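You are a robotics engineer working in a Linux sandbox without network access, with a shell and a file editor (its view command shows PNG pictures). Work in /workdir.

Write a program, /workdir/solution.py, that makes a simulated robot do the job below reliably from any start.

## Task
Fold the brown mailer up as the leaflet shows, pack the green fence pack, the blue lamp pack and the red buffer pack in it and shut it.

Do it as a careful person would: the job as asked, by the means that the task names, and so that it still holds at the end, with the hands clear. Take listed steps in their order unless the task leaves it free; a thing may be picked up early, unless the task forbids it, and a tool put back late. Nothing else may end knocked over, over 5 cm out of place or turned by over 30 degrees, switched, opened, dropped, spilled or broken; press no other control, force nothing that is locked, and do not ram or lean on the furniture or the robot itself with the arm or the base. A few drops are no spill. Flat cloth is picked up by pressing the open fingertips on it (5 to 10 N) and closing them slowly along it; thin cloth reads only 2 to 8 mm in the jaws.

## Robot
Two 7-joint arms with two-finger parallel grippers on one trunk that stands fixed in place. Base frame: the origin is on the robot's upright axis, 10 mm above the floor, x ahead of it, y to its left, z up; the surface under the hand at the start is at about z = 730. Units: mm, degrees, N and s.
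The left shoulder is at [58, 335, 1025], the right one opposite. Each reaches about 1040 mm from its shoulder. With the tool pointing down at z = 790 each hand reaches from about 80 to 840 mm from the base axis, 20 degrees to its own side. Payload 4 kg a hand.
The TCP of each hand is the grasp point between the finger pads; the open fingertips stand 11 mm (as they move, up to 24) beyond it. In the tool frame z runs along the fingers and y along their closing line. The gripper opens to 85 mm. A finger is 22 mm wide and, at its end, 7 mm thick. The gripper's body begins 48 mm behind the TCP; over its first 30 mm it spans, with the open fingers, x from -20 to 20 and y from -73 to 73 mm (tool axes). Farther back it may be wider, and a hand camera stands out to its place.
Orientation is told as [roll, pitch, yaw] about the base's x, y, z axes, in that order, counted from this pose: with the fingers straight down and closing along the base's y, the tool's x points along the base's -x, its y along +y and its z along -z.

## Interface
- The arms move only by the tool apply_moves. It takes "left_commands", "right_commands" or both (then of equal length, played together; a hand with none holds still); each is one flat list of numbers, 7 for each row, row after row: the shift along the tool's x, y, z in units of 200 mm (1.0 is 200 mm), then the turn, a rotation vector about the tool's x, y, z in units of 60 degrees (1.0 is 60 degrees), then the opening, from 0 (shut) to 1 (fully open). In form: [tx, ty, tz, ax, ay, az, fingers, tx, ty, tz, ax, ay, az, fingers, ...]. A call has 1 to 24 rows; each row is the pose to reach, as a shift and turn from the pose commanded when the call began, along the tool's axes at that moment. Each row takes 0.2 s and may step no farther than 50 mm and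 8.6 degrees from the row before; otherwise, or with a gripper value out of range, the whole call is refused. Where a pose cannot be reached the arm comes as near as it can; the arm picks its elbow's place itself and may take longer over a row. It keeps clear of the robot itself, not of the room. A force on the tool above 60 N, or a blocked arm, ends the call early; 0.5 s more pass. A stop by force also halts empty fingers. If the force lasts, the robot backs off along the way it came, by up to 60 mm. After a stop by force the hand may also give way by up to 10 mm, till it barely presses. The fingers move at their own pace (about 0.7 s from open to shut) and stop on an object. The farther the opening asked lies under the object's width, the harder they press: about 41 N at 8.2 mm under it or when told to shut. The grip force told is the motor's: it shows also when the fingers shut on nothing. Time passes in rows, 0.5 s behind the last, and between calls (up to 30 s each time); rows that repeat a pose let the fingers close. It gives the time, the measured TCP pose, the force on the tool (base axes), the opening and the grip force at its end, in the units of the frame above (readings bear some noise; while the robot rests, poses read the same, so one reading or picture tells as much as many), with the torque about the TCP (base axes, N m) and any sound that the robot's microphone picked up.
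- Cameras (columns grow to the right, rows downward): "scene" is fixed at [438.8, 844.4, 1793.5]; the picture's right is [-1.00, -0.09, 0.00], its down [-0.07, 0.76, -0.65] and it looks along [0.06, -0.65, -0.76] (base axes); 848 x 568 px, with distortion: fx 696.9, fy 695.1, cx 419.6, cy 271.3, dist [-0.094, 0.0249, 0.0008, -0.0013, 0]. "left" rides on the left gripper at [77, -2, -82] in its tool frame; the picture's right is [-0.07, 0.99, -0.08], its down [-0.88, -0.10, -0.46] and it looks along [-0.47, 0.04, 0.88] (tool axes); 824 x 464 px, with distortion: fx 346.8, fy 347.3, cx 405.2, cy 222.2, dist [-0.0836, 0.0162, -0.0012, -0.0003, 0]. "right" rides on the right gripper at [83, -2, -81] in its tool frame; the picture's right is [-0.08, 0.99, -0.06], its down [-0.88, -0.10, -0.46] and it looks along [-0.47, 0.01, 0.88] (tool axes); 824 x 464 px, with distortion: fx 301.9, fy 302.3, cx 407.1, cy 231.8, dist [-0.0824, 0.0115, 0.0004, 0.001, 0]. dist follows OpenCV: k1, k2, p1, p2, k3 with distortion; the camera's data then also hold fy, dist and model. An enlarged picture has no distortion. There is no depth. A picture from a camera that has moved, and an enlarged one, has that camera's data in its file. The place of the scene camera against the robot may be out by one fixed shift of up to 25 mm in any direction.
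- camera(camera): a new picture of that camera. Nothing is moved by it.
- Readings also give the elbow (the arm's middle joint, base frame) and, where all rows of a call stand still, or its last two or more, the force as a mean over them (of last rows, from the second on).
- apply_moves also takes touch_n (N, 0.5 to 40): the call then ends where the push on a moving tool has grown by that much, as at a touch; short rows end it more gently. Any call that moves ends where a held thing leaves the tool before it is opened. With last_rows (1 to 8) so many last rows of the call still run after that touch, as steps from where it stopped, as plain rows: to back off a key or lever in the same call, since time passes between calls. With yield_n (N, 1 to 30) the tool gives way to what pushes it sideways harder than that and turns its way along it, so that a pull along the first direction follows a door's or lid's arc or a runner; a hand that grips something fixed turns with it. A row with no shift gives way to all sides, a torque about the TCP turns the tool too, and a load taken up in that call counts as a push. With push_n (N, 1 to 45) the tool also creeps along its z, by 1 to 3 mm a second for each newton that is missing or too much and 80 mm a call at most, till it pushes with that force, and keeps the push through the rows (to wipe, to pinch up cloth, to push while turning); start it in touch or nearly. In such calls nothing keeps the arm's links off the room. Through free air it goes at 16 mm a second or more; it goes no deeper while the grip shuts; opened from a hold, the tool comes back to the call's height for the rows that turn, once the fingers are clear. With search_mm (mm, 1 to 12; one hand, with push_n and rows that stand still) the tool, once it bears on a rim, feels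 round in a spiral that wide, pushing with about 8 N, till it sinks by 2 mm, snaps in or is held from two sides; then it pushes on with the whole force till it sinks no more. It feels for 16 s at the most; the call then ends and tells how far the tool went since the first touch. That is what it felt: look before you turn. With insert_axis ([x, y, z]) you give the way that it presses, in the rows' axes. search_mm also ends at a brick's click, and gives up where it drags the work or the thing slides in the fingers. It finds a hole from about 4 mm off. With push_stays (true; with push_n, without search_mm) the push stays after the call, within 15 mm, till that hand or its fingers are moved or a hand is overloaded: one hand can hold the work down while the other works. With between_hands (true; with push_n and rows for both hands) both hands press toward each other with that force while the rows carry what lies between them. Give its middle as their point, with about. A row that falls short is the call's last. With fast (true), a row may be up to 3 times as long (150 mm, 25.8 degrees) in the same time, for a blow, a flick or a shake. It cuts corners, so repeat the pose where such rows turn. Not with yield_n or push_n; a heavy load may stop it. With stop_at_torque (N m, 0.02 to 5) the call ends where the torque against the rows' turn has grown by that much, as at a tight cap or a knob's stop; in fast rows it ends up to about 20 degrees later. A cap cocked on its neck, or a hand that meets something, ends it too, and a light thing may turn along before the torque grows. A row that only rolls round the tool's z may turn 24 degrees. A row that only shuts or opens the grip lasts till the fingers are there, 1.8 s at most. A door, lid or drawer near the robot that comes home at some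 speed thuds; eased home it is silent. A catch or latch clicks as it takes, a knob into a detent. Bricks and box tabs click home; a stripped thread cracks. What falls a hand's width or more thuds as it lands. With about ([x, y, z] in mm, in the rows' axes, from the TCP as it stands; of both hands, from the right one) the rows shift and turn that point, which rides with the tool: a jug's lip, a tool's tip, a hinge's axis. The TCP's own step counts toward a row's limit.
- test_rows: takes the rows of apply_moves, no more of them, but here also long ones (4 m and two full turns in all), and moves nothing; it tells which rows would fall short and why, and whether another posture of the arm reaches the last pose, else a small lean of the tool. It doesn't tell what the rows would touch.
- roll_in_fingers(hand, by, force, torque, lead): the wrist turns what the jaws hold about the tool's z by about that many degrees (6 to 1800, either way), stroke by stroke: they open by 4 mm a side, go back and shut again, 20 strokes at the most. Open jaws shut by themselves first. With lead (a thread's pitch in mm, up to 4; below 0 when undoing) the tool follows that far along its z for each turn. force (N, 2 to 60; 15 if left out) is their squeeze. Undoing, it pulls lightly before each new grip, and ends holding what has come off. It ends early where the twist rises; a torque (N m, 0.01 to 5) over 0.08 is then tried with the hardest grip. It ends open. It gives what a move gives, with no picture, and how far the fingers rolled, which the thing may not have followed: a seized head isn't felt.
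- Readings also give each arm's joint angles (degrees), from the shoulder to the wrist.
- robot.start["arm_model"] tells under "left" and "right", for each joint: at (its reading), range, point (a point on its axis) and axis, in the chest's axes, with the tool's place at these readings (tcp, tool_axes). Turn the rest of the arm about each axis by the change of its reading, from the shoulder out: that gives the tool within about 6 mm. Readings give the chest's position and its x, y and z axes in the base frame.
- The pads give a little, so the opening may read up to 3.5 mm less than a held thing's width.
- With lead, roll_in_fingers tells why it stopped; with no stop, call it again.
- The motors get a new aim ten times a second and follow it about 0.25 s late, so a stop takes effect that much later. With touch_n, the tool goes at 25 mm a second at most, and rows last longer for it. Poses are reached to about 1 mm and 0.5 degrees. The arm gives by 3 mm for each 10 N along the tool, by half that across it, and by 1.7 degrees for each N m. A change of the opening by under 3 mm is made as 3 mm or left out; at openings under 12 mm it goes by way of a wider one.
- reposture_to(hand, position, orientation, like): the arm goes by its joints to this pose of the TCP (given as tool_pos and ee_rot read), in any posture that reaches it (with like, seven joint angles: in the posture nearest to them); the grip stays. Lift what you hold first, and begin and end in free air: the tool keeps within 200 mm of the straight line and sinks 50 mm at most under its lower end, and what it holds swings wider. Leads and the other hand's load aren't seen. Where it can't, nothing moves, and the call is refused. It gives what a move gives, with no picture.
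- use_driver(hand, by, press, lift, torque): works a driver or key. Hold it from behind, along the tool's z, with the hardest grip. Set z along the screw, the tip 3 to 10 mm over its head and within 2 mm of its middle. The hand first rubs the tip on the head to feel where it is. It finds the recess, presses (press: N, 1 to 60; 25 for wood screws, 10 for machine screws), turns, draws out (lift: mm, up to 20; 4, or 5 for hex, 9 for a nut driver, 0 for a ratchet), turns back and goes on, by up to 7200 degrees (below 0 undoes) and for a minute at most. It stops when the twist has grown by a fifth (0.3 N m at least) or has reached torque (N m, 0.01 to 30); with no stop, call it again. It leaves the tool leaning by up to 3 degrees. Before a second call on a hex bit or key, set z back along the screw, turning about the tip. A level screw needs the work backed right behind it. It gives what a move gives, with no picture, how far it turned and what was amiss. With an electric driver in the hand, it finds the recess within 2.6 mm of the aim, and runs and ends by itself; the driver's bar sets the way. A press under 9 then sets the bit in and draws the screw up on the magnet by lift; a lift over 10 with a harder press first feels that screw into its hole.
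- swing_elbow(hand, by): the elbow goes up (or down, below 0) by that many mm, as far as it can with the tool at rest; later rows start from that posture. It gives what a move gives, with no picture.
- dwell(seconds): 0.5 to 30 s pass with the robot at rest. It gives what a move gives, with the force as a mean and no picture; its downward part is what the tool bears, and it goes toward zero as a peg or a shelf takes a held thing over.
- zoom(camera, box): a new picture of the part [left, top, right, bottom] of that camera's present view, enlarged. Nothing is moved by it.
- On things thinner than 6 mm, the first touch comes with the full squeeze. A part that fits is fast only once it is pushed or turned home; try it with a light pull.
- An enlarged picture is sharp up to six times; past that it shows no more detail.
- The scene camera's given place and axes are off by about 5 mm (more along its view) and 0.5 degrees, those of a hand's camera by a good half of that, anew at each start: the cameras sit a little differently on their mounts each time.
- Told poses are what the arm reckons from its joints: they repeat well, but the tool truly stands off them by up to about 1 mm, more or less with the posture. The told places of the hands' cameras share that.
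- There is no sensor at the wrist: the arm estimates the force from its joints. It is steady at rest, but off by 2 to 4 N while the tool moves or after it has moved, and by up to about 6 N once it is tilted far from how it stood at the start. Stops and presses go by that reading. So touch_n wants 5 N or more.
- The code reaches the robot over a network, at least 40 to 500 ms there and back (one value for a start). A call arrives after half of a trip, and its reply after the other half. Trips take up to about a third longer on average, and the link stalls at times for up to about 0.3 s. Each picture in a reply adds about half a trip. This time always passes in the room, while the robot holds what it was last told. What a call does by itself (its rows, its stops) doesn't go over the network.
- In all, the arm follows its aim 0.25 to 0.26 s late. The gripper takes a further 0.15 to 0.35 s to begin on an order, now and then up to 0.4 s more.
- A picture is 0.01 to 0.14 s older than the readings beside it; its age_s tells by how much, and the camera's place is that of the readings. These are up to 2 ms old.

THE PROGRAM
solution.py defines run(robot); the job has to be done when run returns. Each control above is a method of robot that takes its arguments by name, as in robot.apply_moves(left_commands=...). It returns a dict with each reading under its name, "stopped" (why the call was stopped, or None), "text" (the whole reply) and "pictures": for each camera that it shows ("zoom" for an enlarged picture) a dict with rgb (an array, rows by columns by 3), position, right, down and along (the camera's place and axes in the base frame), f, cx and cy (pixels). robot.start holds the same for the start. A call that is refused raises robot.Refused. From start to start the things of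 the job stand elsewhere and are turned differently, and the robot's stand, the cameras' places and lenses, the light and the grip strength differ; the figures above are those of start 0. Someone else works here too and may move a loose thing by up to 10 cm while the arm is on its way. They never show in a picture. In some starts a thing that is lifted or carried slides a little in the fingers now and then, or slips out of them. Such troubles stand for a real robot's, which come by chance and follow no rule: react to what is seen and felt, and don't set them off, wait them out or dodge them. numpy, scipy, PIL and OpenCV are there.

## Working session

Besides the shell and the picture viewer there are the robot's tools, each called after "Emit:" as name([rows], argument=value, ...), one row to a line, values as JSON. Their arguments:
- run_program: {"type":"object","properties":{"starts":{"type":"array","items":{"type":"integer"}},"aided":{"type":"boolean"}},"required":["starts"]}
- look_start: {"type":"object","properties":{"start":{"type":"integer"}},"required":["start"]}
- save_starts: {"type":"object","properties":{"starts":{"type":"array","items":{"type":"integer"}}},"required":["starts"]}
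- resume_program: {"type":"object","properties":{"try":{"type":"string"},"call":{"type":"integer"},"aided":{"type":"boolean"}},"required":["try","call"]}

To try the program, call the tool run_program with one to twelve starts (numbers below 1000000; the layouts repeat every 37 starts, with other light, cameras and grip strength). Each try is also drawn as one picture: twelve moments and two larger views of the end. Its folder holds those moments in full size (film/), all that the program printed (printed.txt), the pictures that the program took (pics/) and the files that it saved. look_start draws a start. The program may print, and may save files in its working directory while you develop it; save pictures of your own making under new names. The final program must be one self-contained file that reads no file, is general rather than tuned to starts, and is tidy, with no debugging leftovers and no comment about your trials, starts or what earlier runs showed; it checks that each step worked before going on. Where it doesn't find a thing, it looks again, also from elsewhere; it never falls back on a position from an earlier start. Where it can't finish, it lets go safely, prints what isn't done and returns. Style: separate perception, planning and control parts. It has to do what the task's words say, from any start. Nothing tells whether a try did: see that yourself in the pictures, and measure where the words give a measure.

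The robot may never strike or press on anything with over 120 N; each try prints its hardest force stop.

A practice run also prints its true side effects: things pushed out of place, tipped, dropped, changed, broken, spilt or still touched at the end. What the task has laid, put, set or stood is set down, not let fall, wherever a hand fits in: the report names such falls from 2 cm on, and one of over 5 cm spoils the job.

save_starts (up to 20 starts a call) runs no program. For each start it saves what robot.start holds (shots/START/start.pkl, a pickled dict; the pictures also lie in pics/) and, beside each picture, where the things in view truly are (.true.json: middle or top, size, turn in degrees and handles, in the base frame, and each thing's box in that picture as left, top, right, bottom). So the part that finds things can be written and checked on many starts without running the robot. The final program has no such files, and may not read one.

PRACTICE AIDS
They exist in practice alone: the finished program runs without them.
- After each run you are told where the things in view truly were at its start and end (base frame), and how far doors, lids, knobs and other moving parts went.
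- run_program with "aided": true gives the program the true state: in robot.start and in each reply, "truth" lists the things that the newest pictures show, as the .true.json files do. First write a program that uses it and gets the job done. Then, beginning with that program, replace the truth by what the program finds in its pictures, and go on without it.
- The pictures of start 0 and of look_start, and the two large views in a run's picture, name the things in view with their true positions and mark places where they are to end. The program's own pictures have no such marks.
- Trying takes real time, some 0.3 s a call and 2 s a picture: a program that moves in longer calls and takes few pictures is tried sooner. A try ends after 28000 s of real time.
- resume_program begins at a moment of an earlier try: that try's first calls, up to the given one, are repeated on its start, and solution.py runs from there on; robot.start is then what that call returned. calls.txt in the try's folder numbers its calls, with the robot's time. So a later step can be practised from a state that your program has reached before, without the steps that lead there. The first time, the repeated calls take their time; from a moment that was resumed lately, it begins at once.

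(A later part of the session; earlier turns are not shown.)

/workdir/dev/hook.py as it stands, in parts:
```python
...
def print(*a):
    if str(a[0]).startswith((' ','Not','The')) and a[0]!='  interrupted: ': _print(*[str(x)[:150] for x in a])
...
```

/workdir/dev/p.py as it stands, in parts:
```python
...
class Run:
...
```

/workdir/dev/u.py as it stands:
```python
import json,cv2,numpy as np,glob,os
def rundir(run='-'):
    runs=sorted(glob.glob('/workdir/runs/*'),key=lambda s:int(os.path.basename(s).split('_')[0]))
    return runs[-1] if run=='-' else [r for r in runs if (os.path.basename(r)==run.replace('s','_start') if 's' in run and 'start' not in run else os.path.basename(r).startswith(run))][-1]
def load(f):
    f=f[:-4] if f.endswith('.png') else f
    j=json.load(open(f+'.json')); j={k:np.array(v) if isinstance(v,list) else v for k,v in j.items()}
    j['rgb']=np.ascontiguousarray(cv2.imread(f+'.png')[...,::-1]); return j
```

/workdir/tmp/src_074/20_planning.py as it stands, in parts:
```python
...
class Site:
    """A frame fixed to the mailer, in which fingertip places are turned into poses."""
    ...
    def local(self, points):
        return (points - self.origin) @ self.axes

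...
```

Emit:
run_program(starts=[1,2,7,15,18,19], aided=true)

```text
start 1: the program ran to its end; ended at 965 s after 388 calls; force stops 0; side effects: none; picture: runs/074_start1/film.png
truly, at the start (base frame, mm): brown mailer middle [547.0, 126.0, 746.0], turned -149.0 degrees; green fence pack middle [471.0, 398.0, 752.0], turned -43.0 degrees; brown mailer inside top [549.0, 122.0, 747.0], turned -149.0 degrees; blue lamp pack middle [534.0, -269.0, 752.0], turned 99.0 degrees; red buffer pack middle [347.0, 400.0, 752.0], turned 105.0 degrees; brown mailer left front ear middle [603.0, 277.0, 746.0], turned to -0.0 degrees (shut 90.0, open 0.0); brown mailer front wall middle [494.0, 212.0, 746.0], turned to 0.0 degrees (shut 90.0, open 0.0); red plug middle [571.0, 514.0, 751.0], turned 166.0 degrees; brown mailer right back ear middle [491.0, -25.0, 746.0], turned to 0.0 degrees (shut 90.0, open 0.0); blue plug middle [472.0, 531.0, 751.0], turned 123.0 degrees; brown mailer right lid wing middle [553.0, -106.0, 746.0], turned to 0.0 degrees (shut 90.0, open 0.0); yellow plug middle [528.0, 558.0, 751.0], turned -69.0 degrees; brown mailer right wall top middle [398.0, 35.0, 746.0], turned to 0.0 degrees (shut 90.0, open 0.0); brown mailer right inner wall middle [365.0, 15.0, 746.0], turned to -0.0 degrees (shut 90.0, open 0.0); brown mailer right outer wall middle [431.0, 55.0, 746.0], turned to -0.0 degrees (shut 90.0, open 0.0); brown mailer left outer wall middle [663.0, 197.0, 746.0], turned to 0.0 degrees (shut 90.0, open 0.0)
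truly, at the end (base frame, mm): brown mailer left wall top middle [494.0, 164.0, 816.0], turned to 93.5 degrees (shut 90.0, open 0.0); brown mailer right wall top middle [510.0, -30.0, 816.0], turned to 93.7 degrees (shut 90.0, open 0.0); brown mailer left outer wall middle [494.0, 168.0, 781.0], turned to 89.6 degrees (shut 90.0, open 0.0); brown mailer right outer wall middle [510.0, -33.0, 781.0], turned to 89.6 degrees (shut 90.0, open 0.0); brown mailer left lid wing middle [496.0, 155.0, 788.0], turned to 92.6 degrees (shut 90.0, open 0.0); brown mailer right lid wing middle [510.0, -20.0, 788.0], turned to 93.0 degrees (shut 90.0, open 0.0); brown mailer left inner wall middle [495.0, 160.0, 781.0], turned to 85.9 degrees (shut 90.0, open 0.0); brown mailer right inner wall middle [509.0, -26.0, 781.0], turned to 85.7 degrees (shut 90.0, open 0.0); brown mailer lid middle [502.0, 67.0, 814.0], turned to 91.0 degrees (shut 90.0, open 0.0); brown mailer back wall middle [567.0, 72.0, 781.0], turned to 91.1 degrees (shut 90.0, open 0.0); brown mailer front wall middle [436.0, 62.0, 781.0], turned to 89.3 degrees (shut 90.0, open 0.0); brown mailer tuck flap middle [439.0, 62.0, 780.0], turned to 88.7 degrees (shut 90.0, open 0.0); red plug middle [571.0, 514.0, 751.0], turned 166.0 degrees; blue plug middle [472.0, 531.0, 751.0], turned 123.0 degrees; yellow plug middle [528.0, 558.0, 751.0], turned -69.0 degrees; green plug middle [601.0, 577.0, 751.0], turned -147.0 degrees
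truly, parts that move: brown mailer left front ear turns from 90 (shut) to 0 (open) degrees: -0 at the start, -18.2 to 149.7 on the way, 89.6 at the end; brown mailer front wall turns from 90 (shut) to 0 (open) degrees: 0 at the start, 0 to 143 on the way, 89.3 at the end; brown mailer right back ear turns from 90 (shut) to 0 (open) degrees: 0 at the start, -11 to 151.4 on the way, 89.6 at the end; brown mailer right lid wing turns from 90 (shut) to 0 (open) degrees: 0 at the start, 0 to 155.9 on the way, 93 at the end; brown mailer right wall top turns from 90 (shut) to 0 (open) degrees: 0 at the start, 0 to 99.4 on the way, 93.7 at the end; brown mailer right inner wall turns from 90 (shut) to 0 (open) degrees: -0 at the start, -0 to 98.8 on the way, 85.7 at the end; brown mailer right outer wall turns from 90 (shut) to 0 (open) degrees: -0 at the start, -0 to 90.3 on the way, 89.6 at the end; brown mailer left outer wall turns from 90 (shut) to 0 (open) degrees: 0 at the start, 0 to 90.3 on the way, 89.6 at the end
x=547 y=126 yaw=-149 L=201 W=132 H=71 [ 0.2  0.2 -0.1  0.5  0.7  0.8]
 1a@43 F=85 ; 2a@66 B=46 lid=1 lw=1 rw=8 ;   ! 74 right hand OOR: row 17 (row 17: joint 4, 5 at its end (1 is at the shoulder); short by 33.0 mm and 0.0 degrees)
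  interrupted: the right hand fell short
   ! 76 right hand OOR: row 7 (row 7: joint 4, 5 at its end (1 is at the shoulder); short by 14.0 mm and 1.0 degrees)
   ! 77 right hand OOR: row 15 (row 15: joint 7 at its end (1 is at the shoulder); short by 8.0 mm and 7.0 degrees)
 3a@82 B=81 lid=1 ; 4a@88 ; 4a@99 B=78 x=504 y=62 yaw=-90 ; 5a@115 F=79 B=75 lfe=89 lbe=89 ; 6a@130 B=72 rfe=89 rbe=90 ; 7a@147 F=83 lo=41 ; 8a@164 ro=41 ; 10a@178 B=82 ; 10a@211 F=90 B=89 ro=90 rt=94 ri~90 click; 11a@237 F~89 B=89 lo=90 lt=95 li=85 click; 12a@261 ; 13a@283 ; 14a@310 ; 15a@333 lid~-2 tuck=61 ; 16a@349 lw=93 ; 17a@366 rw=93 ; 18a@388 lid~98 tuck~90 ;The mailer is folded, packed and shut.

start 2: the program ran to its end; ended at 889 s after 414 calls; force stops 0; side effects: none; picture: runs/074_start2/film.png
truly, at the start (base frame, mm): brown mailer middle [591.0, -9.0, 739.0], turned -62.0 degrees; green fence pack middle [460.0, 345.0, 747.0], turned -69.0 degrees; brown mailer inside top [595.0, -6.0, 741.0], turned -62.0 degrees; blue lamp pack middle [565.0, -351.0, 746.0], turned 95.0 degrees; red buffer pack middle [542.0, 359.0, 745.0], turned 111.0 degrees; brown mailer left inner wall middle [478.0, 200.0, 739.0], turned to 0.0 degrees (shut 90.0, open 0.0); brown mailer left wall top middle [498.0, 163.0, 739.0], turned to 0.0 degrees (shut 90.0, open 0.0); brown mailer front wall middle [498.0, -59.0, 739.0], turned to 0.0 degrees (shut 90.0, open 0.0); brown mailer left outer wall middle [518.0, 125.0, 739.0], turned to 0.0 degrees (shut 90.0, open 0.0); brown mailer right front ear middle [565.0, -181.0, 739.0], turned to -0.0 degrees (shut 90.0, open 0.0); brown mailer left back ear middle [616.0, 164.0, 739.0], turned to 0.0 degrees (shut 90.0,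 open 0.0); brown mailer left front ear middle [433.0, 64.0, 739.0], turned to -0.0 degrees (shut 90.0, open 0.0); blue plug middle [575.0, 417.0, 744.0], turned 108.0 degrees; brown mailer right outer wall middle [663.0, -142.0, 739.0], turned to 0.0 degrees (shut 90.0, open 0.0); brown mailer left lid wing middle [713.0, 207.0, 739.0], turned to 0.0 degrees (shut 90.0, open 0.0); brown mailer right wall top middle [683.0, -180.0, 739.0], turned to 0.0 degrees (shut 90.0, open 0.0)
truly, at the end (base frame, mm): brown mailer left wall top middle [528.0, 126.0, 818.0], turned to 91.7 degrees (shut 90.0, open 0.0); brown mailer right wall top middle [519.0, -92.0, 818.0], turned to 93.2 degrees (shut 90.0, open 0.0); brown mailer left outer wall middle [528.0, 130.0, 779.0], turned to 89.7 degrees (shut 90.0, open 0.0); brown mailer left lid wing middle [529.0, 116.0, 786.0], turned to 93.1 degrees (shut 90.0, open 0.0); brown mailer right outer wall middle [519.0, -96.0, 779.0], turned to 89.7 degrees (shut 90.0, open 0.0); brown mailer right lid wing middle [521.0, -82.0, 786.0], turned to 93.7 degrees (shut 90.0, open 0.0); brown mailer left inner wall middle [528.0, 122.0, 779.0], turned to 87.7 degrees (shut 90.0, open 0.0); brown mailer right inner wall middle [519.0, -88.0, 779.0], turned to 86.3 degrees (shut 90.0, open 0.0); brown mailer lid middle [524.0, 17.0, 816.0], turned to 91.1 degrees (shut 90.0, open 0.0); blue plug middle [575.0, 417.0, 744.0], turned 108.0 degrees; brown mailer back wall middle [589.0, 14.0, 779.0], turned to 91.0 degrees (shut 90.0, open 0.0); brown mailer front wall middle [457.0, 20.0, 778.0], turned to 89.3 degrees (shut 90.0, open 0.0); brown mailer tuck flap middle [460.0, 20.0, 777.0], turned to 88.6 degrees (shut 90.0, open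 0.0); yellow plug middle [645.0, 452.0, 744.0], turned -76.0 degrees; red plug middle [671.0, 470.0, 745.0], turned 141.0 degrees; green plug middle [720.0, 465.0, 744.0], turned 161.0 degrees
truly, parts that move: brown mailer left inner wall turns from 90 (shut) to 0 (open) degrees: 0 at the start, 0 to 100.4 on the way, 87.7 at the end; brown mailer left wall top turns from 90 (shut) to 0 (open) degrees: 0 at the start, 0 to 99.4 on the way, 91.7 at the end; brown mailer front wall turns from 90 (shut) to 0 (open) degrees: 0 at the start, 0 to 143.4 on the way, 89.3 at the end; brown mailer left outer wall turns from 90 (shut) to 0 (open) degrees: 0 at the start, -0.1 to 90.3 on the way, 89.7 at the end; brown mailer right front ear turns from 90 (shut) to 0 (open) degrees: -0 at the start, -18.6 to 151.8 on the way, 89.6 at the end; brown mailer left back ear turns from 90 (shut) to 0 (open) degrees: 0 at the start, -11.1 to 150.1 on the way, 89.6 at the end; brown mailer left front ear turns from 90 (shut) to 0 (open) degrees: -0 at the start, -18.6 to 151.7 on the way, 89.6 at the end; brown mailer right outer wall turns from 90 (shut) to 0 (open) degrees: 0 at the start, 0 to 90.3 on the way, 89.7 at the end
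x=588 y=-9 yaw=-61 L=225 W=134 H=79 [-2.6 -0.4 -2.2  0.6  0.   1.1]
 1a@42 F=85 x=593(-2) ; 2a@66 B=45 lid=0 lw=3 rw~2 x=594(-3) ; 3a@78 B=80 lid=1 ; 4a@84 ; 4a@97 B=77 x=589 y=7 yaw=-90 ; 5a@114 F=78 B=74 lfe=90 lbe=89 x=590(-3) ; 6a@131 rfe=90 rbe=90 x=590(-3) ; 7a@149 F=83 lo=40 x=587(-2) ; 8a@166 ro=40 x=585(-2) ; 9a@172 x=585(-2) ; 9a@183 x=523(-3) y=28 yaw=-90 ; 10a@196 B=81 ; 10a@226 F=90 B=89 lo=90 lt=94 li~90 x=528(-2) click; 11a@253 F=90 B=89 ro=90 rt=94 ri=85 click; 12a@276 ; 13a@298 ; 14a@321 ; 15a@344 lid~-2 tuck=60 ; 16a@360 lw=93 ; 17a@377 rw=93 x=524(-3) ; 17b@392 rw=94 x=525(-3) ; 18a@414 lid~114 tuck~90 x=524(-2) ;The mailer is folded, packed and shut.

start 7: the program ran to its end; ended at 890 s after 397 calls; force stops 0; side effects: none; picture: runs/074_start7/film.png
truly, at the start (base frame, mm): brown mailer middle [537.0, 90.0, 745.0], turned -95.0 degrees; green fence pack middle [451.0, -294.0, 751.0], turned -107.0 degrees; brown mailer inside top [541.0, 90.0, 746.0], turned -95.0 degrees; blue lamp pack middle [543.0, 454.0, 751.0], turned -61.0 degrees; red buffer pack middle [421.0, 430.0, 751.0], turned -81.0 degrees; brown mailer right front ear middle [425.0, -33.0, 745.0], turned to -0.0 degrees (shut 90.0, open 0.0); brown mailer right outer wall middle [524.0, -56.0, 745.0], turned to 0.0 degrees (shut 90.0, open 0.0); brown mailer right wall top middle [521.0, -98.0, 745.0], turned to 0.0 degrees (shut 90.0, open 0.0); brown mailer right inner wall middle [517.0, -140.0, 745.0], turned to 0.0 degrees (shut 90.0, open 0.0); brown mailer front wall middle [435.0, 99.0, 745.0], turned to 0.0 degrees (shut 90.0, open 0.0); brown mailer right back ear middle [627.0, -51.0, 745.0], turned to 0.0 degrees (shut 90.0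, open 0.0); brown mailer left inner wall middle [558.0, 320.0, 745.0], turned to 0.0 degrees (shut 90.0, open 0.0); blue plug middle [581.0, 496.0, 750.0], turned 66.0 degrees; brown mailer back wall middle [640.0, 81.0, 745.0], turned to -0.0 degrees (shut 90.0, open 0.0); brown mailer left wall top middle [554.0, 278.0, 745.0], turned to 0.0 degrees (shut 90.0, open 0.0); brown mailer left front ear middle [448.0, 231.0, 745.0], turned to -0.0 degrees (shut 90.0, open 0.0)
truly, at the end (base frame, mm): brown mailer right wall top middle [506.0, -64.0, 823.0], turned to 92.9 degrees (shut 90.0, open 0.0); brown mailer left wall top middle [481.0, 143.0, 822.0], turned to 93.5 degrees (shut 90.0, open 0.0); brown mailer right outer wall middle [506.0, -67.0, 784.0], turned to 89.7 degrees (shut 90.0, open 0.0); brown mailer right lid wing middle [506.0, -54.0, 791.0], turned to 93.2 degrees (shut 90.0, open 0.0); brown mailer left outer wall middle [481.0, 146.0, 784.0], turned to 89.7 degrees (shut 90.0, open 0.0); brown mailer left lid wing middle [483.0, 133.0, 791.0], turned to 93.1 degrees (shut 90.0, open 0.0); brown mailer right inner wall middle [505.0, -60.0, 784.0], turned to 86.6 degrees (shut 90.0, open 0.0); brown mailer left inner wall middle [482.0, 139.0, 784.0], turned to 85.9 degrees (shut 90.0, open 0.0); brown mailer lid middle [494.0, 40.0, 820.0], turned to 91.1 degrees (shut 90.0, open 0.0); brown mailer back wall middle [556.0, 47.0, 784.0], turned to 91.0 degrees (shut 90.0, open 0.0); brown mailer front wall middle [430.0, 32.0, 783.0], turned to 89.3 degrees (shut 90.0, open 0.0); brown mailer tuck flap middle [433.0, 32.0, 782.0], turned to 88.5 degrees (shut 90.0, open 0.0); blue plug middle [581.0, 496.0, 750.0], turned 90.0 degrees;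 green t-shirt middle [703.0, -429.0, 774.0], its own corners (two of the hem, then the upper outer ends) [[783.0, -424.0, 745.0], [711.0, -433.0, 744.0], [653.0, -332.0, 744.0], [759.0, -506.0, 744.0]], the middle of its top edge [620.0, -408.0, 748.0], 20% lying open; red plug middle [694.0, 497.0, 750.0], turned -113.0 degrees; yellow plug middle [656.0, 540.0, 750.0], turned 128.0 degrees
truly, parts that move: brown mailer right front ear turns from 90 (shut) to 0 (open) degrees: -0 at the start, -14.6 to 152.4 on the way, 89.6 at the end; brown mailer right outer wall turns from 90 (shut) to 0 (open) degrees: 0 at the start, 0 to 90.3 on the way, 89.7 at the end; brown mailer right wall top turns from 90 (shut) to 0 (open) degrees: 0 at the start, 0 to 99.5 on the way, 92.9 at the end; brown mailer right inner wall turns from 90 (shut) to 0 (open) degrees: 0 at the start, 0 to 99.3 on the way, 86.6 at the end; brown mailer front wall turns from 90 (shut) to 0 (open) degrees: 0 at the start, 0 to 142.2 on the way, 89.3 at the end; brown mailer right back ear turns from 90 (shut) to 0 (open) degrees: 0 at the start, -8.3 to 151.6 on the way, 89.6 at the end; brown mailer left inner wall turns from 90 (shut) to 0 (open) degrees: 0 at the start, 0 to 101.5 on the way, 85.9 at the end; brown mailer back wall turns from 90 (shut) to 0 (open) degrees: -0 at the start, -0 to 140.1 on the way, 91 at the end
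x=537 y=91 yaw=-95 L=214 W=128 H=78 [-0.1  0.6 -0.6  0.   0.2  0.6]
 1a@42 F=84 ; 2a@66 F=81 B=45 lid~2 lw=1 rw=7 ; 3a@78 B=80 lid=1 ; 4a@84 ; 4a@96 B=77 x=497 y=72 yaw=-90 ; 5a@112 F=78 B=73 lfe=90 lbe=88 ; 6a@127 rfe=91 rbe=90 ; 7a@145 F=83 lo=40 ; 8a@163 ro=41 ; 9a@169 ; 9a@180 x=498 y=30 yaw=-90 ; 10a@193 B=80 ; 10a@224 F=90 B=88 ro=90 rt=95 ri=85 click; 11a@251 F~88 B=89 lo=90 lt=95 li=85 click; 12a@275 ; 13a@297 ; 14a@319 ; 15a@342 lid~-2 tuck=60 ; 16a@358 lw=93 ; 17a@375 rw=93 ; 18a@397 lid~97 tuck~90 ;The mailer is folded, packed and shut.

start 15: the program ran to its end; ended at 878 s after 397 calls; force stops 0; side effects: none; picture: runs/074_start15/film.png
truly, at the start (base frame, mm): brown mailer middle [508.0, -9.0, 744.0], turned -111.0 degrees; green fence pack middle [467.0, -374.0, 751.0], turned 99.0 degrees; brown mailer inside top [512.0, -10.0, 746.0], turned -111.0 degrees; blue lamp pack middle [510.0, 301.0, 750.0], turned -112.0 degrees; red buffer pack middle [408.0, 262.0, 751.0], turned 72.0 degrees; brown mailer left front ear middle [465.0, 155.0, 744.0], turned to -0.0 degrees (shut 90.0, open 0.0); brown mailer left wall top middle [578.0, 172.0, 744.0], turned to 0.0 degrees (shut 90.0, open 0.0); brown mailer left outer wall middle [563.0, 133.0, 744.0], turned to 0.0 degrees (shut 90.0, open 0.0); brown mailer left inner wall middle [592.0, 211.0, 744.0], turned to 0.0 degrees (shut 90.0, open 0.0); brown mailer right outer wall middle [454.0, -151.0, 744.0], turned to -0.0 degrees (shut 90.0, open 0.0); brown mailer right wall top middle [439.0, -190.0, 744.0], turned to 0.0 degrees (shut 90.0, open 0.0); brown mailer right front ear middle [366.0, -102.0, 744.0], turned to -0.0 degrees (shut 90.0, open 0.0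); brown mailer right inner wall middle [424.0, -229.0, 744.0], turned to 0.0 degrees (shut 90.0, open 0.0); brown mailer left back ear middle [650.0, 84.0, 744.0], turned to 0.0 degrees (shut 90.0, open 0.0); brown mailer right back ear middle [552.0, -173.0, 744.0], turned to 0.0 degrees (shut 90.0, open 0.0); brown mailer front wall middle [414.0, 27.0, 744.0], turned to 0.0 degrees (shut 90.0, open 0.0)
truly, at the end (base frame, mm): brown mailer left wall top middle [499.0, 94.0, 821.0], turned to 93.7 degrees (shut 90.0, open 0.0); brown mailer right wall top middle [517.0, -125.0, 821.0], turned to 92.9 degrees (shut 90.0, open 0.0); brown mailer left outer wall middle [498.0, 97.0, 783.0], turned to 89.7 degrees (shut 90.0, open 0.0); brown mailer left lid wing middle [501.0, 84.0, 790.0], turned to 93.2 degrees (shut 90.0, open 0.0); brown mailer right outer wall middle [517.0, -128.0, 783.0], turned to 89.7 degrees (shut 90.0, open 0.0); brown mailer right lid wing middle [517.0, -115.0, 790.0], turned to 93.3 degrees (shut 90.0, open 0.0); brown mailer left inner wall middle [499.0, 90.0, 783.0], turned to 85.8 degrees (shut 90.0, open 0.0); brown mailer right inner wall middle [516.0, -121.0, 783.0], turned to 86.6 degrees (shut 90.0, open 0.0); brown mailer lid middle [508.0, -16.0, 819.0], turned to 91.2 degrees (shut 90.0, open 0.0); blue plug middle [539.0, 399.0, 749.0], turned 40.0 degrees; brown mailer back wall middle [569.0, -11.0, 783.0], turned to 91.0 degrees (shut 90.0, open 0.0); brown mailer front wall middle [445.0, -21.0, 783.0], turned to 89.3 degrees (shut 90.0, open 0.0); brown mailer tuck flap middle [448.0, -20.0, 782.0], turned to 88.5 degrees (shut 90.0, open 0.0); yellow plug middle [623.0, 417.0, 749.0], turned -111.0 degrees; red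 plug middle [669.0, 401.0, 749.0], turned 81.0 degrees; green plug middle [699.0, 420.0, 749.0], turned -130.0 degrees
truly, parts that move: brown mailer left front ear turns from 90 (shut) to 0 (open) degrees: -0 at the start, -14.9 to 152 on the way, 89.6 at the end; brown mailer left wall top turns from 90 (shut) to 0 (open) degrees: 0 at the start, 0 to 99.3 on the way, 93.7 at the end; brown mailer left outer wall turns from 90 (shut) to 0 (open) degrees: 0 at the start, 0 to 90.3 on the way, 89.7 at the end; brown mailer left inner wall turns from 90 (shut) to 0 (open) degrees: 0 at the start, -0.1 to 99.4 on the way, 85.8 at the end; brown mailer right outer wall turns from 90 (shut) to 0 (open) degrees: -0 at the start, -0.1 to 90.3 on the way, 89.7 at the end; brown mailer right wall top turns from 90 (shut) to 0 (open) degrees: 0 at the start, 0 to 99.2 on the way, 92.9 at the end; brown mailer right front ear turns from 90 (shut) to 0 (open) degrees: -0 at the start, -14.9 to 150.7 on the way, 89.6 at the end; brown mailer right inner wall turns from 90 (shut) to 0 (open) degrees: 0 at the start, 0 to 99.7 on the way, 86.6 at the end
x=508 y=-9 yaw=-111 L=226 W=124 H=78 [-0.2 -0.  -0.4  0.1  0.9  0.5]
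 1a@40 F=84 ; 2a@64 F=80 B=45 lid=1 lw~2 rw=7 ; 3a@76 B=80 lid=1 ; 4a@82 ; 4a@95 B=77 x=590 y=-23 yaw=-95 ; 5a@111 B=74 lfe=90 lbe=88 ; 6a@127 rfe=89 rbe=89 ; 7a@144 F=82 lo=40 ; 8a@161 ro=40 ; 9a@167 ; 9a@179 x=509 y=-22 yaw=-90 ; 10a@193 B=81 ; 10a@225 F=91 B=89 ro=90 rt=95 ri=86 click; 11a@252 F~89 B=89 lo=90 lt=95 li=85 click; 12a@274 ; 13a@296 ; 14a@319 ; 15a@342 lid~-2 tuck=61 ; 16a@358 lw=93 ; 17a@375 rw=93 ; 18a@397 lid~99 tuck~90 ;The mailer is folded, packed and shut.

start 18: the program ran to its end; ended at 807 s after 401 calls; force stops 0; side effects: none; picture: runs/074_start18/film.png
truly, at the start (base frame, mm): brown mailer middle [437.0, -91.0, 749.0], turned -95.0 degrees; green fence pack middle [337.0, 229.0, 756.0], turned -86.0 degrees; brown mailer inside top [441.0, -91.0, 751.0], turned -95.0 degrees; blue lamp pack middle [434.0, -432.0, 756.0], turned -85.0 degrees; red buffer pack middle [431.0, 244.0, 756.0], turned -56.0 degrees; brown mailer left inner wall middle [456.0, 140.0, 749.0], turned to 0.0 degrees (shut 90.0, open 0.0); brown mailer left wall top middle [452.0, 98.0, 749.0], turned to 0.0 degrees (shut 90.0, open 0.0); brown mailer left outer wall middle [449.0, 55.0, 749.0], turned to 0.0 degrees (shut 90.0, open 0.0); brown mailer right back ear middle [531.0, -232.0, 749.0], turned to 0.0 degrees (shut 90.0, open 0.0); brown mailer right outer wall middle [425.0, -237.0, 749.0], turned to 0.0 degrees (shut 90.0, open 0.0); brown mailer right wall top middle [422.0, -280.0, 749.0], turned to 0.0 degrees (shut 90.0, open 0.0); brown mailer left front ear middle [342.0, 50.0, 749.0], turned to -0.0 degrees (shut 90.0, open 0.0); brown mailer right inner wall middle [418.0, -322.0, 749.0], turned to 0.0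 degrees (shut 90.0, open 0.0); brown mailer left back ear middle [553.0, 33.0, 749.0], turned to 0.0 degrees (shut 90.0, open 0.0); brown mailer right lid wing middle [639.0, -233.0, 749.0], turned to 0.0 degrees (shut 90.0, open 0.0); brown mailer right front ear middle [321.0, -215.0, 749.0], turned to -0.0 degrees (shut 90.0, open 0.0)
truly, at the end (base frame, mm): brown mailer right wall top middle [487.0, -128.0, 829.0], turned to 91.5 degrees (shut 90.0, open 0.0); brown mailer left wall top middle [480.0, 78.0, 829.0], turned to 93.6 degrees (shut 90.0, open 0.0); brown mailer left outer wall middle [480.0, 81.0, 789.0], turned to 89.7 degrees (shut 90.0, open 0.0); brown mailer right outer wall middle [487.0, -131.0, 789.0], turned to 89.7 degrees (shut 90.0, open 0.0); brown mailer left lid wing middle [482.0, 68.0, 796.0], turned to 92.8 degrees (shut 90.0, open 0.0); brown mailer right lid wing middle [488.0, -118.0, 796.0], turned to 94.3 degrees (shut 90.0, open 0.0); brown mailer right inner wall middle [487.0, -124.0, 789.0], turned to 87.9 degrees (shut 90.0, open 0.0); brown mailer left inner wall middle [481.0, 74.0, 789.0], turned to 85.9 degrees (shut 90.0, open 0.0); brown mailer lid middle [484.0, -25.0, 827.0], turned to 91.1 degrees (shut 90.0, open 0.0); red plug middle [579.0, 357.0, 754.0], turned 154.0 degrees; yellow plug middle [546.0, 384.0, 754.0], turned 136.0 degrees; blue plug middle [519.0, 390.0, 754.0], turned 59.0 degrees; brown mailer back wall middle [550.0, -23.0, 789.0], turned to 90.9 degrees (shut 90.0, open 0.0); brown mailer tuck flap middle [419.0, -27.0, 788.0], turned to 88.6 degrees (shut 90.0, open 0.0); brown mailer front wall middle [416.0, -27.0, 789.0], turned to 89.4 degrees (shut 90.0, open 0.0); green plug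 middle [658.0, 417.0, 754.0], turned 86.0 degrees
truly, parts that move: brown mailer left inner wall turns from 90 (shut) to 0 (open) degrees: 0 at the start, 0 to 99.3 on the way, 85.9 at the end; brown mailer left wall top turns from 90 (shut) to 0 (open) degrees: 0 at the start, 0 to 99.5 on the way, 93.6 at the end; brown mailer left outer wall turns from 90 (shut) to 0 (open) degrees: 0 at the start, 0 to 90.3 on the way, 89.7 at the end; brown mailer right back ear turns from 90 (shut) to 0 (open) degrees: 0 at the start, -9.2 to 150.9 on the way, 89.6 at the end; brown mailer right outer wall turns from 90 (shut) to 0 (open) degrees: 0 at the start, 0 to 90.3 on the way, 89.7 at the end; brown mailer right wall top turns from 90 (shut) to 0 (open) degrees: 0 at the start, 0 to 99.5 on the way, 91.5 at the end; brown mailer left front ear turns from 90 (shut) to 0 (open) degrees: -0 at the start, -16.6 to 149.5 on the way, 89.6 at the end; brown mailer right inner wall turns from 90 (shut) to 0 (open) degrees: 0 at the start, 0 to 106.9 on the way, 87.9 at the end
x=437 y=-91 yaw=-95 L=212 W=134 H=80 [-0.1 -0.3  0.1  0.4  0.   0.3]
 1a@42 F=84 ; 2a@66 B=44 lid~1 lw=1 rw=7 ; 3a@79 B=79 lid=1 ; 4a@85 ; 4a@97 B=77 x=479 y=-90 yaw=-90 ; 5a@113 F=77 B=71 lfe=89 lbe=88 ; 6a@129 rfe=90 rbe=89 ; 7a@147 F=83 lo=40 ; 8a@166 ro=40 ; 9a@172 ; 9a@184 x=479 y=-30 yaw=-90 ; 10a@197 B=80 ; 10a@227 F=89 B=88 ro=90 rt=94 ri=86 click; 11a@254 F~88 B=89 lo=90 lt=95 li=85 click; 12a@278 ; 13a@301 ; 14a@324 ; 15a@347 lid~-2 tuck=60 ; 16a@363 lw=93 ; 17a@379 rw=94 ; 18a@401 lid=91(+18) tuck~90 ;The mailer is folded, packed and shut.

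start 19: the program ran to its end; ended at 724 s after 374 calls; force stops 0; side effects: none; picture: runs/074_start19/film.png
truly, at the start (base frame, mm): brown mailer middle [515.0, -13.0, 743.0], turned -103.0 degrees; green fence pack middle [534.0, -325.0, 749.0], turned 155.0 degrees; brown mailer inside top [519.0, -14.0, 744.0], turned -103.0 degrees; blue lamp pack middle [382.0, 306.0, 750.0], turned 89.0 degrees; red buffer pack middle [464.0, 337.0, 749.0], turned -88.0 degrees; brown mailer left inner wall middle [563.0, 195.0, 743.0], turned to 0.0 degrees (shut 90.0, open 0.0); brown mailer left front ear middle [448.0, 139.0, 743.0], turned to -0.0 degrees (shut 90.0, open 0.0); brown mailer left wall top middle [555.0, 160.0, 743.0], turned to 0.0 degrees (shut 90.0, open 0.0); brown mailer left outer wall middle [546.0, 123.0, 743.0], turned to 0.0 degrees (shut 90.0, open 0.0); blue plug middle [546.0, 464.0, 748.0], turned 102.0 degrees; brown mailer right outer wall middle [484.0, -149.0, 743.0], turned to 0.0 degrees (shut 90.0, open 0.0); brown mailer right wall top middle [475.0, -185.0, 743.0], turned to 0.0 degrees (shut 90.0, open 0.0); brown mailer right front ear middle [388.0, -119.0, 743.0], turned to -0.0 degrees (shut 90.0, open 0.0); brown mailer right inner wall middle [467.0, -220.0, 743.0], turned to 0.0 degrees (shut 90.0, open 0.0); brown mailer left back ear middle [641.0, 94.0, 743.0], turned to 0.0 degrees (shut 90.0, open 0.0); yellow plug middle [578.0, 486.0, 748.0], turned 103.0 degrees
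truly, at the end (base frame, mm): brown mailer middle [495.0, 13.0, 743.0], turned -87.0 degrees; green fence pack middle [475.0, -26.0, 752.0], turned -88.0 degrees; brown mailer inside top [500.0, 13.0, 744.0], turned -87.0 degrees; blue lamp pack middle [382.0, 306.0, 750.0], turned 89.0 degrees; red buffer pack middle [464.0, 337.0, 749.0], turned -88.0 degrees; brown mailer tuck flap middle [566.0, 16.0, 971.0], turned to 0.2 degrees (shut 90.0, open 0.0); brown mailer lid middle [564.0, 16.0, 876.0], turned to -0.5 degrees (shut 90.0, open 0.0); brown mailer right lid wing middle [569.0, -104.0, 876.0], turned to 1.1 degrees (shut 90.0, open 0.0); brown mailer right wall top middle [500.0, -90.0, 810.0], turned to 94.2 degrees (shut 90.0, open 0.0); brown mailer left lid wing middle [558.0, 135.0, 876.0], turned to 1.0 degrees (shut 90.0, open 0.0); brown mailer front wall middle [428.0, 9.0, 776.0], turned to 89.5 degrees (shut 90.0, open 0.0); brown mailer left wall top middle [490.0, 115.0, 810.0], turned to 91.4 degrees (shut 90.0, open 0.0); brown mailer right inner wall middle [500.0, -86.0, 776.0], turned to 85.2 degrees (shut 90.0, open 0.0); brown mailer back wall middle [562.0, 16.0, 777.0], turned to 89.4 degrees (shut 90.0, open 0.0); brown mailer right outer wall middle [500.0, -93.0, 777.0], turned to 89.6 degrees (shut 90.0, open 0.0); brown mailer right front ear middle [463.0, -92.0, 775.0], turned to 89.6 degrees (shut 90.0, open 0.0)
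truly, parts that move: brown mailer left inner wall turns from 90 (shut) to 0 (open) degrees: 0 at the start, -0.1 to 102.1 on the way, 88 at the end; brown mailer left front ear turns from 90 (shut) to 0 (open) degrees: -0 at the start, -13.8 to 151.6 on the way, 89.6 at the end; brown mailer left wall top turns from 90 (shut) to 0 (open) degrees: 0 at the start, 0 to 93.4 on the way, 91.4 at the end; brown mailer left outer wall turns from 90 (shut) to 0 (open) degrees: 0 at the start, 0 to 90.4 on the way, 89.6 at the end; brown mailer right outer wall turns from 90 (shut) to 0 (open) degrees: 0 at the start, 0 to 90.3 on the way, 89.6 at the end; brown mailer right wall top turns from 90 (shut) to 0 (open) degrees: 0 at the start, -0.1 to 99.2 on the way, 94.2 at the end; brown mailer right front ear turns from 90 (shut) to 0 (open) degrees: -0 at the start, -13.8 to 152.7 on the way, 89.6 at the end; brown mailer right inner wall turns from 90 (shut) to 0 (open) degrees: 0 at the start, 0 to 99.3 on the way, 85.2 at the end
x=514 y=-12 yaw=-103 L=211 W=134 H=68 [-0.8  0.5 -0.6  0.1  0.   0.1]
 1a@40 F=84 ; 2a@64 B=48 lid~2 lw=1 rw=1 ; 3a@76 B=79 lid=1 ; 4a@82 ; 4a@93 B=77 x=516 y=12 yaw=-90 ; 5a@108 F=78 B=74 lfe=90 lbe=88 ; 6a@123 rfe=91 rbe=90 ; 7a@140 F=83 lo=41 ; 8a@157 ro=41 ; 10a@171 B=80 ; 10a@203 F=91 B=88 lo=90 lt=92 li=87 click; 11a@230 F~89 B=89 ro=90 rt=94 ri=85 click;  interrupted: the right hand does not hold what it should
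 12a@255 ; 12a@260 ;  interrupted: the right hand does not hold what it should
 12b@287 ;  interrupted: something is in the way
 12b@303 ;  interrupted: something is in the way
 12b@319 ;  interrupted: something is in the way
 12b@333 ; 12b@339 ; 12b@345 ; 12b@357 x=492 y=5 yaw=-90 ;  interrupted: the green pack is no longer where it was
  interrupted: the green pack is no longer where it was
Not done: put the green pack in, put the blue pack in, put the red pack in, fold the tuck flap, fold the left wing, fold the right wing, shut the lid
```

```bash
cd /workdir && cp -r src tmp/src_074 && dev/t 074s19 12 0; dev/t 074s19 12 1 | head -50
```

```text
12 put the green pack in 0
231 
236  R[331,13,120]g84.7f[-1,0,1]
238  R[331,14,34]g67.9f[1,2,1]
239  R[332,14,11]g67.9f[2,2,1]
240  R[332,14,5]g67.9f[1,2,2]
241  R[332,14,6]g50.0f[2,2,0]
242  R[332,14,5]g46.9f[1,2,0]
243  R[332,14,5]g44.1f[1,2,0]
244  R[332,14,4]g40.9f[2,2,0]
245  L[-426,-18,345]g58.1f[0,0,0] R[332,14,4]g40.9f[2,2,0]
246  L[-426,-18,345]g58.1f[0,0,0] R[332,14,105]g40.9f[0,2,1]
247  L[-426,-18,345]g58.1f[-1,1,0] R[2,-35,190]g85.0f[0,2,1]
249  L[-427,-18,345]g58.1f[-1,0,1] R[93,-36,186]g85.0f[0,1,1]
251  L[-427,-18,345]g58.1f[-2,0,1] R[203,-37,185]g85.0f[0,1,0]
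253 
256  R[93,-36,185]g85.0f[0,1,1]
258 
12 put the green pack in 1
261 
265  R[276,77,150]g85.0f[1,1,0]
267  R[278,78,35]g68.2f[0,1,-1]
268  R[278,78,11]g68.2f[1,1,1]
269  R[277,78,4]g68.2f[0,2,0]
270  R[277,78,6]g53.5/18f[0,1,0]
271  R[278,78,30]g53.5/18f[1,2,0]
273  R[0,-8,99]g50.0f[1,1,0]
274  R[0,-8,98]g47.2f[2,1,0]
275  R[0,-8,97]g44.1f[2,1,0]
276  R[0,-8,97]g41.3f[2,1,0]
277  L[-426,-17,344]g58.1f[-2,0,-1] R[0,-8,97]g41.3f[2,1,0]
278  L[-426,-17,344]g58.1f[-1,0,0] R[1,-22,195]g41.3f[0,2,-1]
279  L[-426,-17,344]g58.1f[-1,0,0] R[3,-36,189]g85.0f[1,1,0]
281  L[-426,-17,344]g58.1f[-2,1,1] R[93,-36,186]g85.0f[0,1,2]
283  L[-426,-17,344]g58.1f[-3,0,1] R[203,-37,185]g85.0f[0,3,1]
285 
288  R[202,-37,184]g85.0f[1,1,1]
289  R[37,-18,117]g25.2f[-1,2,-1]
290  R[37,-2,20]g25.2f[-1,2,1]
291  R[37,-2,20]g65.5f[2,1,3] x=517
292  R[37,-2,20]g65.5f[2,1,2]
293  L[-274,12,316]g58.1f[-1,1,0] R[37,-2,20]g65.5f[2,1,1]
294  L[-274,12,316]g58.1f[-2,2,0] R[37,-4,117]g57.7f[-1,1,0] x=519
295  L[-274,12,316]g58.1f[-3,1,1] R[2,-36,189]g85.0f[0,1,0]
297  L[-273,12,316]g58.1f[-3,0,3] R[92,-37,185]g85.0f[0,0,0]
299  L[-273,12,316]g58.1f[-3,1,2] R[203,-37,184]g85.0f[0,2,2]
301 
304  R[204,-36,184]g85.0f[1,2,2] F=90
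305  R[37,-32,117]g24.8f[1,1,0]
306  R[36,-11,22]g24.8f[1,0,8] lid=-1
307  R[36,-13,20]g67.2f[-1,0,3] x=522
308  R[37,-10,18]g66.8/2f[0,3,3]
309  L[-272,11,315]g58.1f[-3,1,0] R[36,-11,19]g66.8/1f[0,2,3]
310  L[-272,11,315]g58.1f[-3,1,1] R[36,-1,114]g57.7f[1,1,0] x=531
311  L[-272,10,315]g58.1f[-3,-1,3] R[2,-35,189]g85.0f[-1,1,1]
313  L[-272,10,315]g58.1f[-3,-2,3] R[93,-36,184]g85.0f[0,1,2]
315  L[-272,10,315]g58.1f[-5,-2,3] R[203,-37,183]g85.0f[0,2,0]
317 
320  R[202,-40,183]g85.0f[1,2,2]
321  R[35,-37,116]g25.5f[1,1,0]
322  R[35,-19,23]g25.2f[-1,1,3]
323  L[-274,5,315]g58.1f[-4,0,1] R[36,-19,23]g25.2f[-1,1,3]
324  L[-274,5,315]g58.1f[-4,0,1] R[36,-7,121]g25.5f[0,1,0] x=533 y=5
325  L[-274,5,315]g58.1f[-3,0,0] R[2,-36,189]g85.0f[-1,1,1]
327  L[-274,5,315]g58.1f[-3,-1,0] R[92,-38,185]g85.0f[-1,3,0]
329  L[-274,5,315]g58.1f[-3,0,2] R[203,-41,185]g85.0f[0,2,2]
331 
334  R[202,-43,184]g85.0f[0,2,2]
```

```bash
cd /workdir && cat > tmp/a5.py <<'E'
exec(open('/workdir/dev/p.py').read())
R=Run('074s19'); st=[s for s in R.steps if s['step']==12][0]['job']['state']; m=Site(st); last=None
for i,(rec,tag,T) in enumerate(R.vr):
    if tag.startswith('12'):
        e=T.get('green fence pack'); d=e and (np.round(m.local(np.array(e['centre']))).tolist(),round((e['yaw']-st['yaw']+90)%180-90),e.get('tilt'),e['size'])
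        if d and d!=last: print(i,rec[0],rec[1],tag,d); last=d
print([(i,r[0][0],r[0][1][0]) for i,r in enumerate(R.vr) if r[1] in('12a','12b')])
E
python3 tmp/a5.py
```

```text
36 232 left 12a ([332.0, 13.0, 8.0], 65, 0, [116.0, 55.0, 16.0])
39 248 right 12a ([277.0, 78.0, 8.0], 66, 0, [116.0, 55.0, 16.0])
50 280 right 12b ([38.0, -2.0, 11.0], 0, 0, [116.0, 55.0, 16.0])
55 296 right 12b ([37.0, -17.0, 11.0], -1, 0, [116.0, 55.0, 16.0])
60 312 right 12b ([39.0, -9.0, 11.0], 0, 0, [116.0, 55.0, 16.0])
65 326 right 12b ([40.0, -7.0, 11.0], 1, 0, [116.0, 55.0, 16.0])
77 356 left 12b ([39.0, -48.0, 11.0], -1, 0, [116.0, 55.0, 16.0])
83 366 right 12c ([33.0, -44.0, 11.0], 2, 0, [116.0, 55.0, 16.0])
[(36, 232, 'l'), (37, 233, 'r'), (38, 237, 'r'), (39, 248, 'r'), (40, 250, 'r'), (41, 252, 'r'), (42, 254, 'l'), (43, 255, 'r'), (44, 257, 'r'), (45, 259, 'l'), (46, 260, 'r'), (47, 262, 'l'), (48, 263, 'r'), (49, 266, 'r'), (50, 280, 'r'), (51, 282, 'r'), (52, 284, 'r'), (53, 286, 'l'), (54, 287, 'r'), (55, 296, 'r'), (56, 298, 'r'), (57, 300, 'r'), (58, 302, 'l'), (59, 303, 'r'), (60, 312, 'r'), (61, 314, 'r'), (62, 316, 'r'), (63, 318, 'l'), (64, 319, 'r'), (65, 326, 'r'), (66, 328, 'r'), (67, 330, 'r'), (68, 332, 'l'), (69, 333, 'r'), (70, 336, 'r'), (71, 338, 'l'), (72, 339, 'r'), (73, 341, 'l'), (74, 342, 'r'), (75, 344, 'l'), (76, 345, 'r'), (77, 356, 'l'), (78, 357, 'r')]
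```

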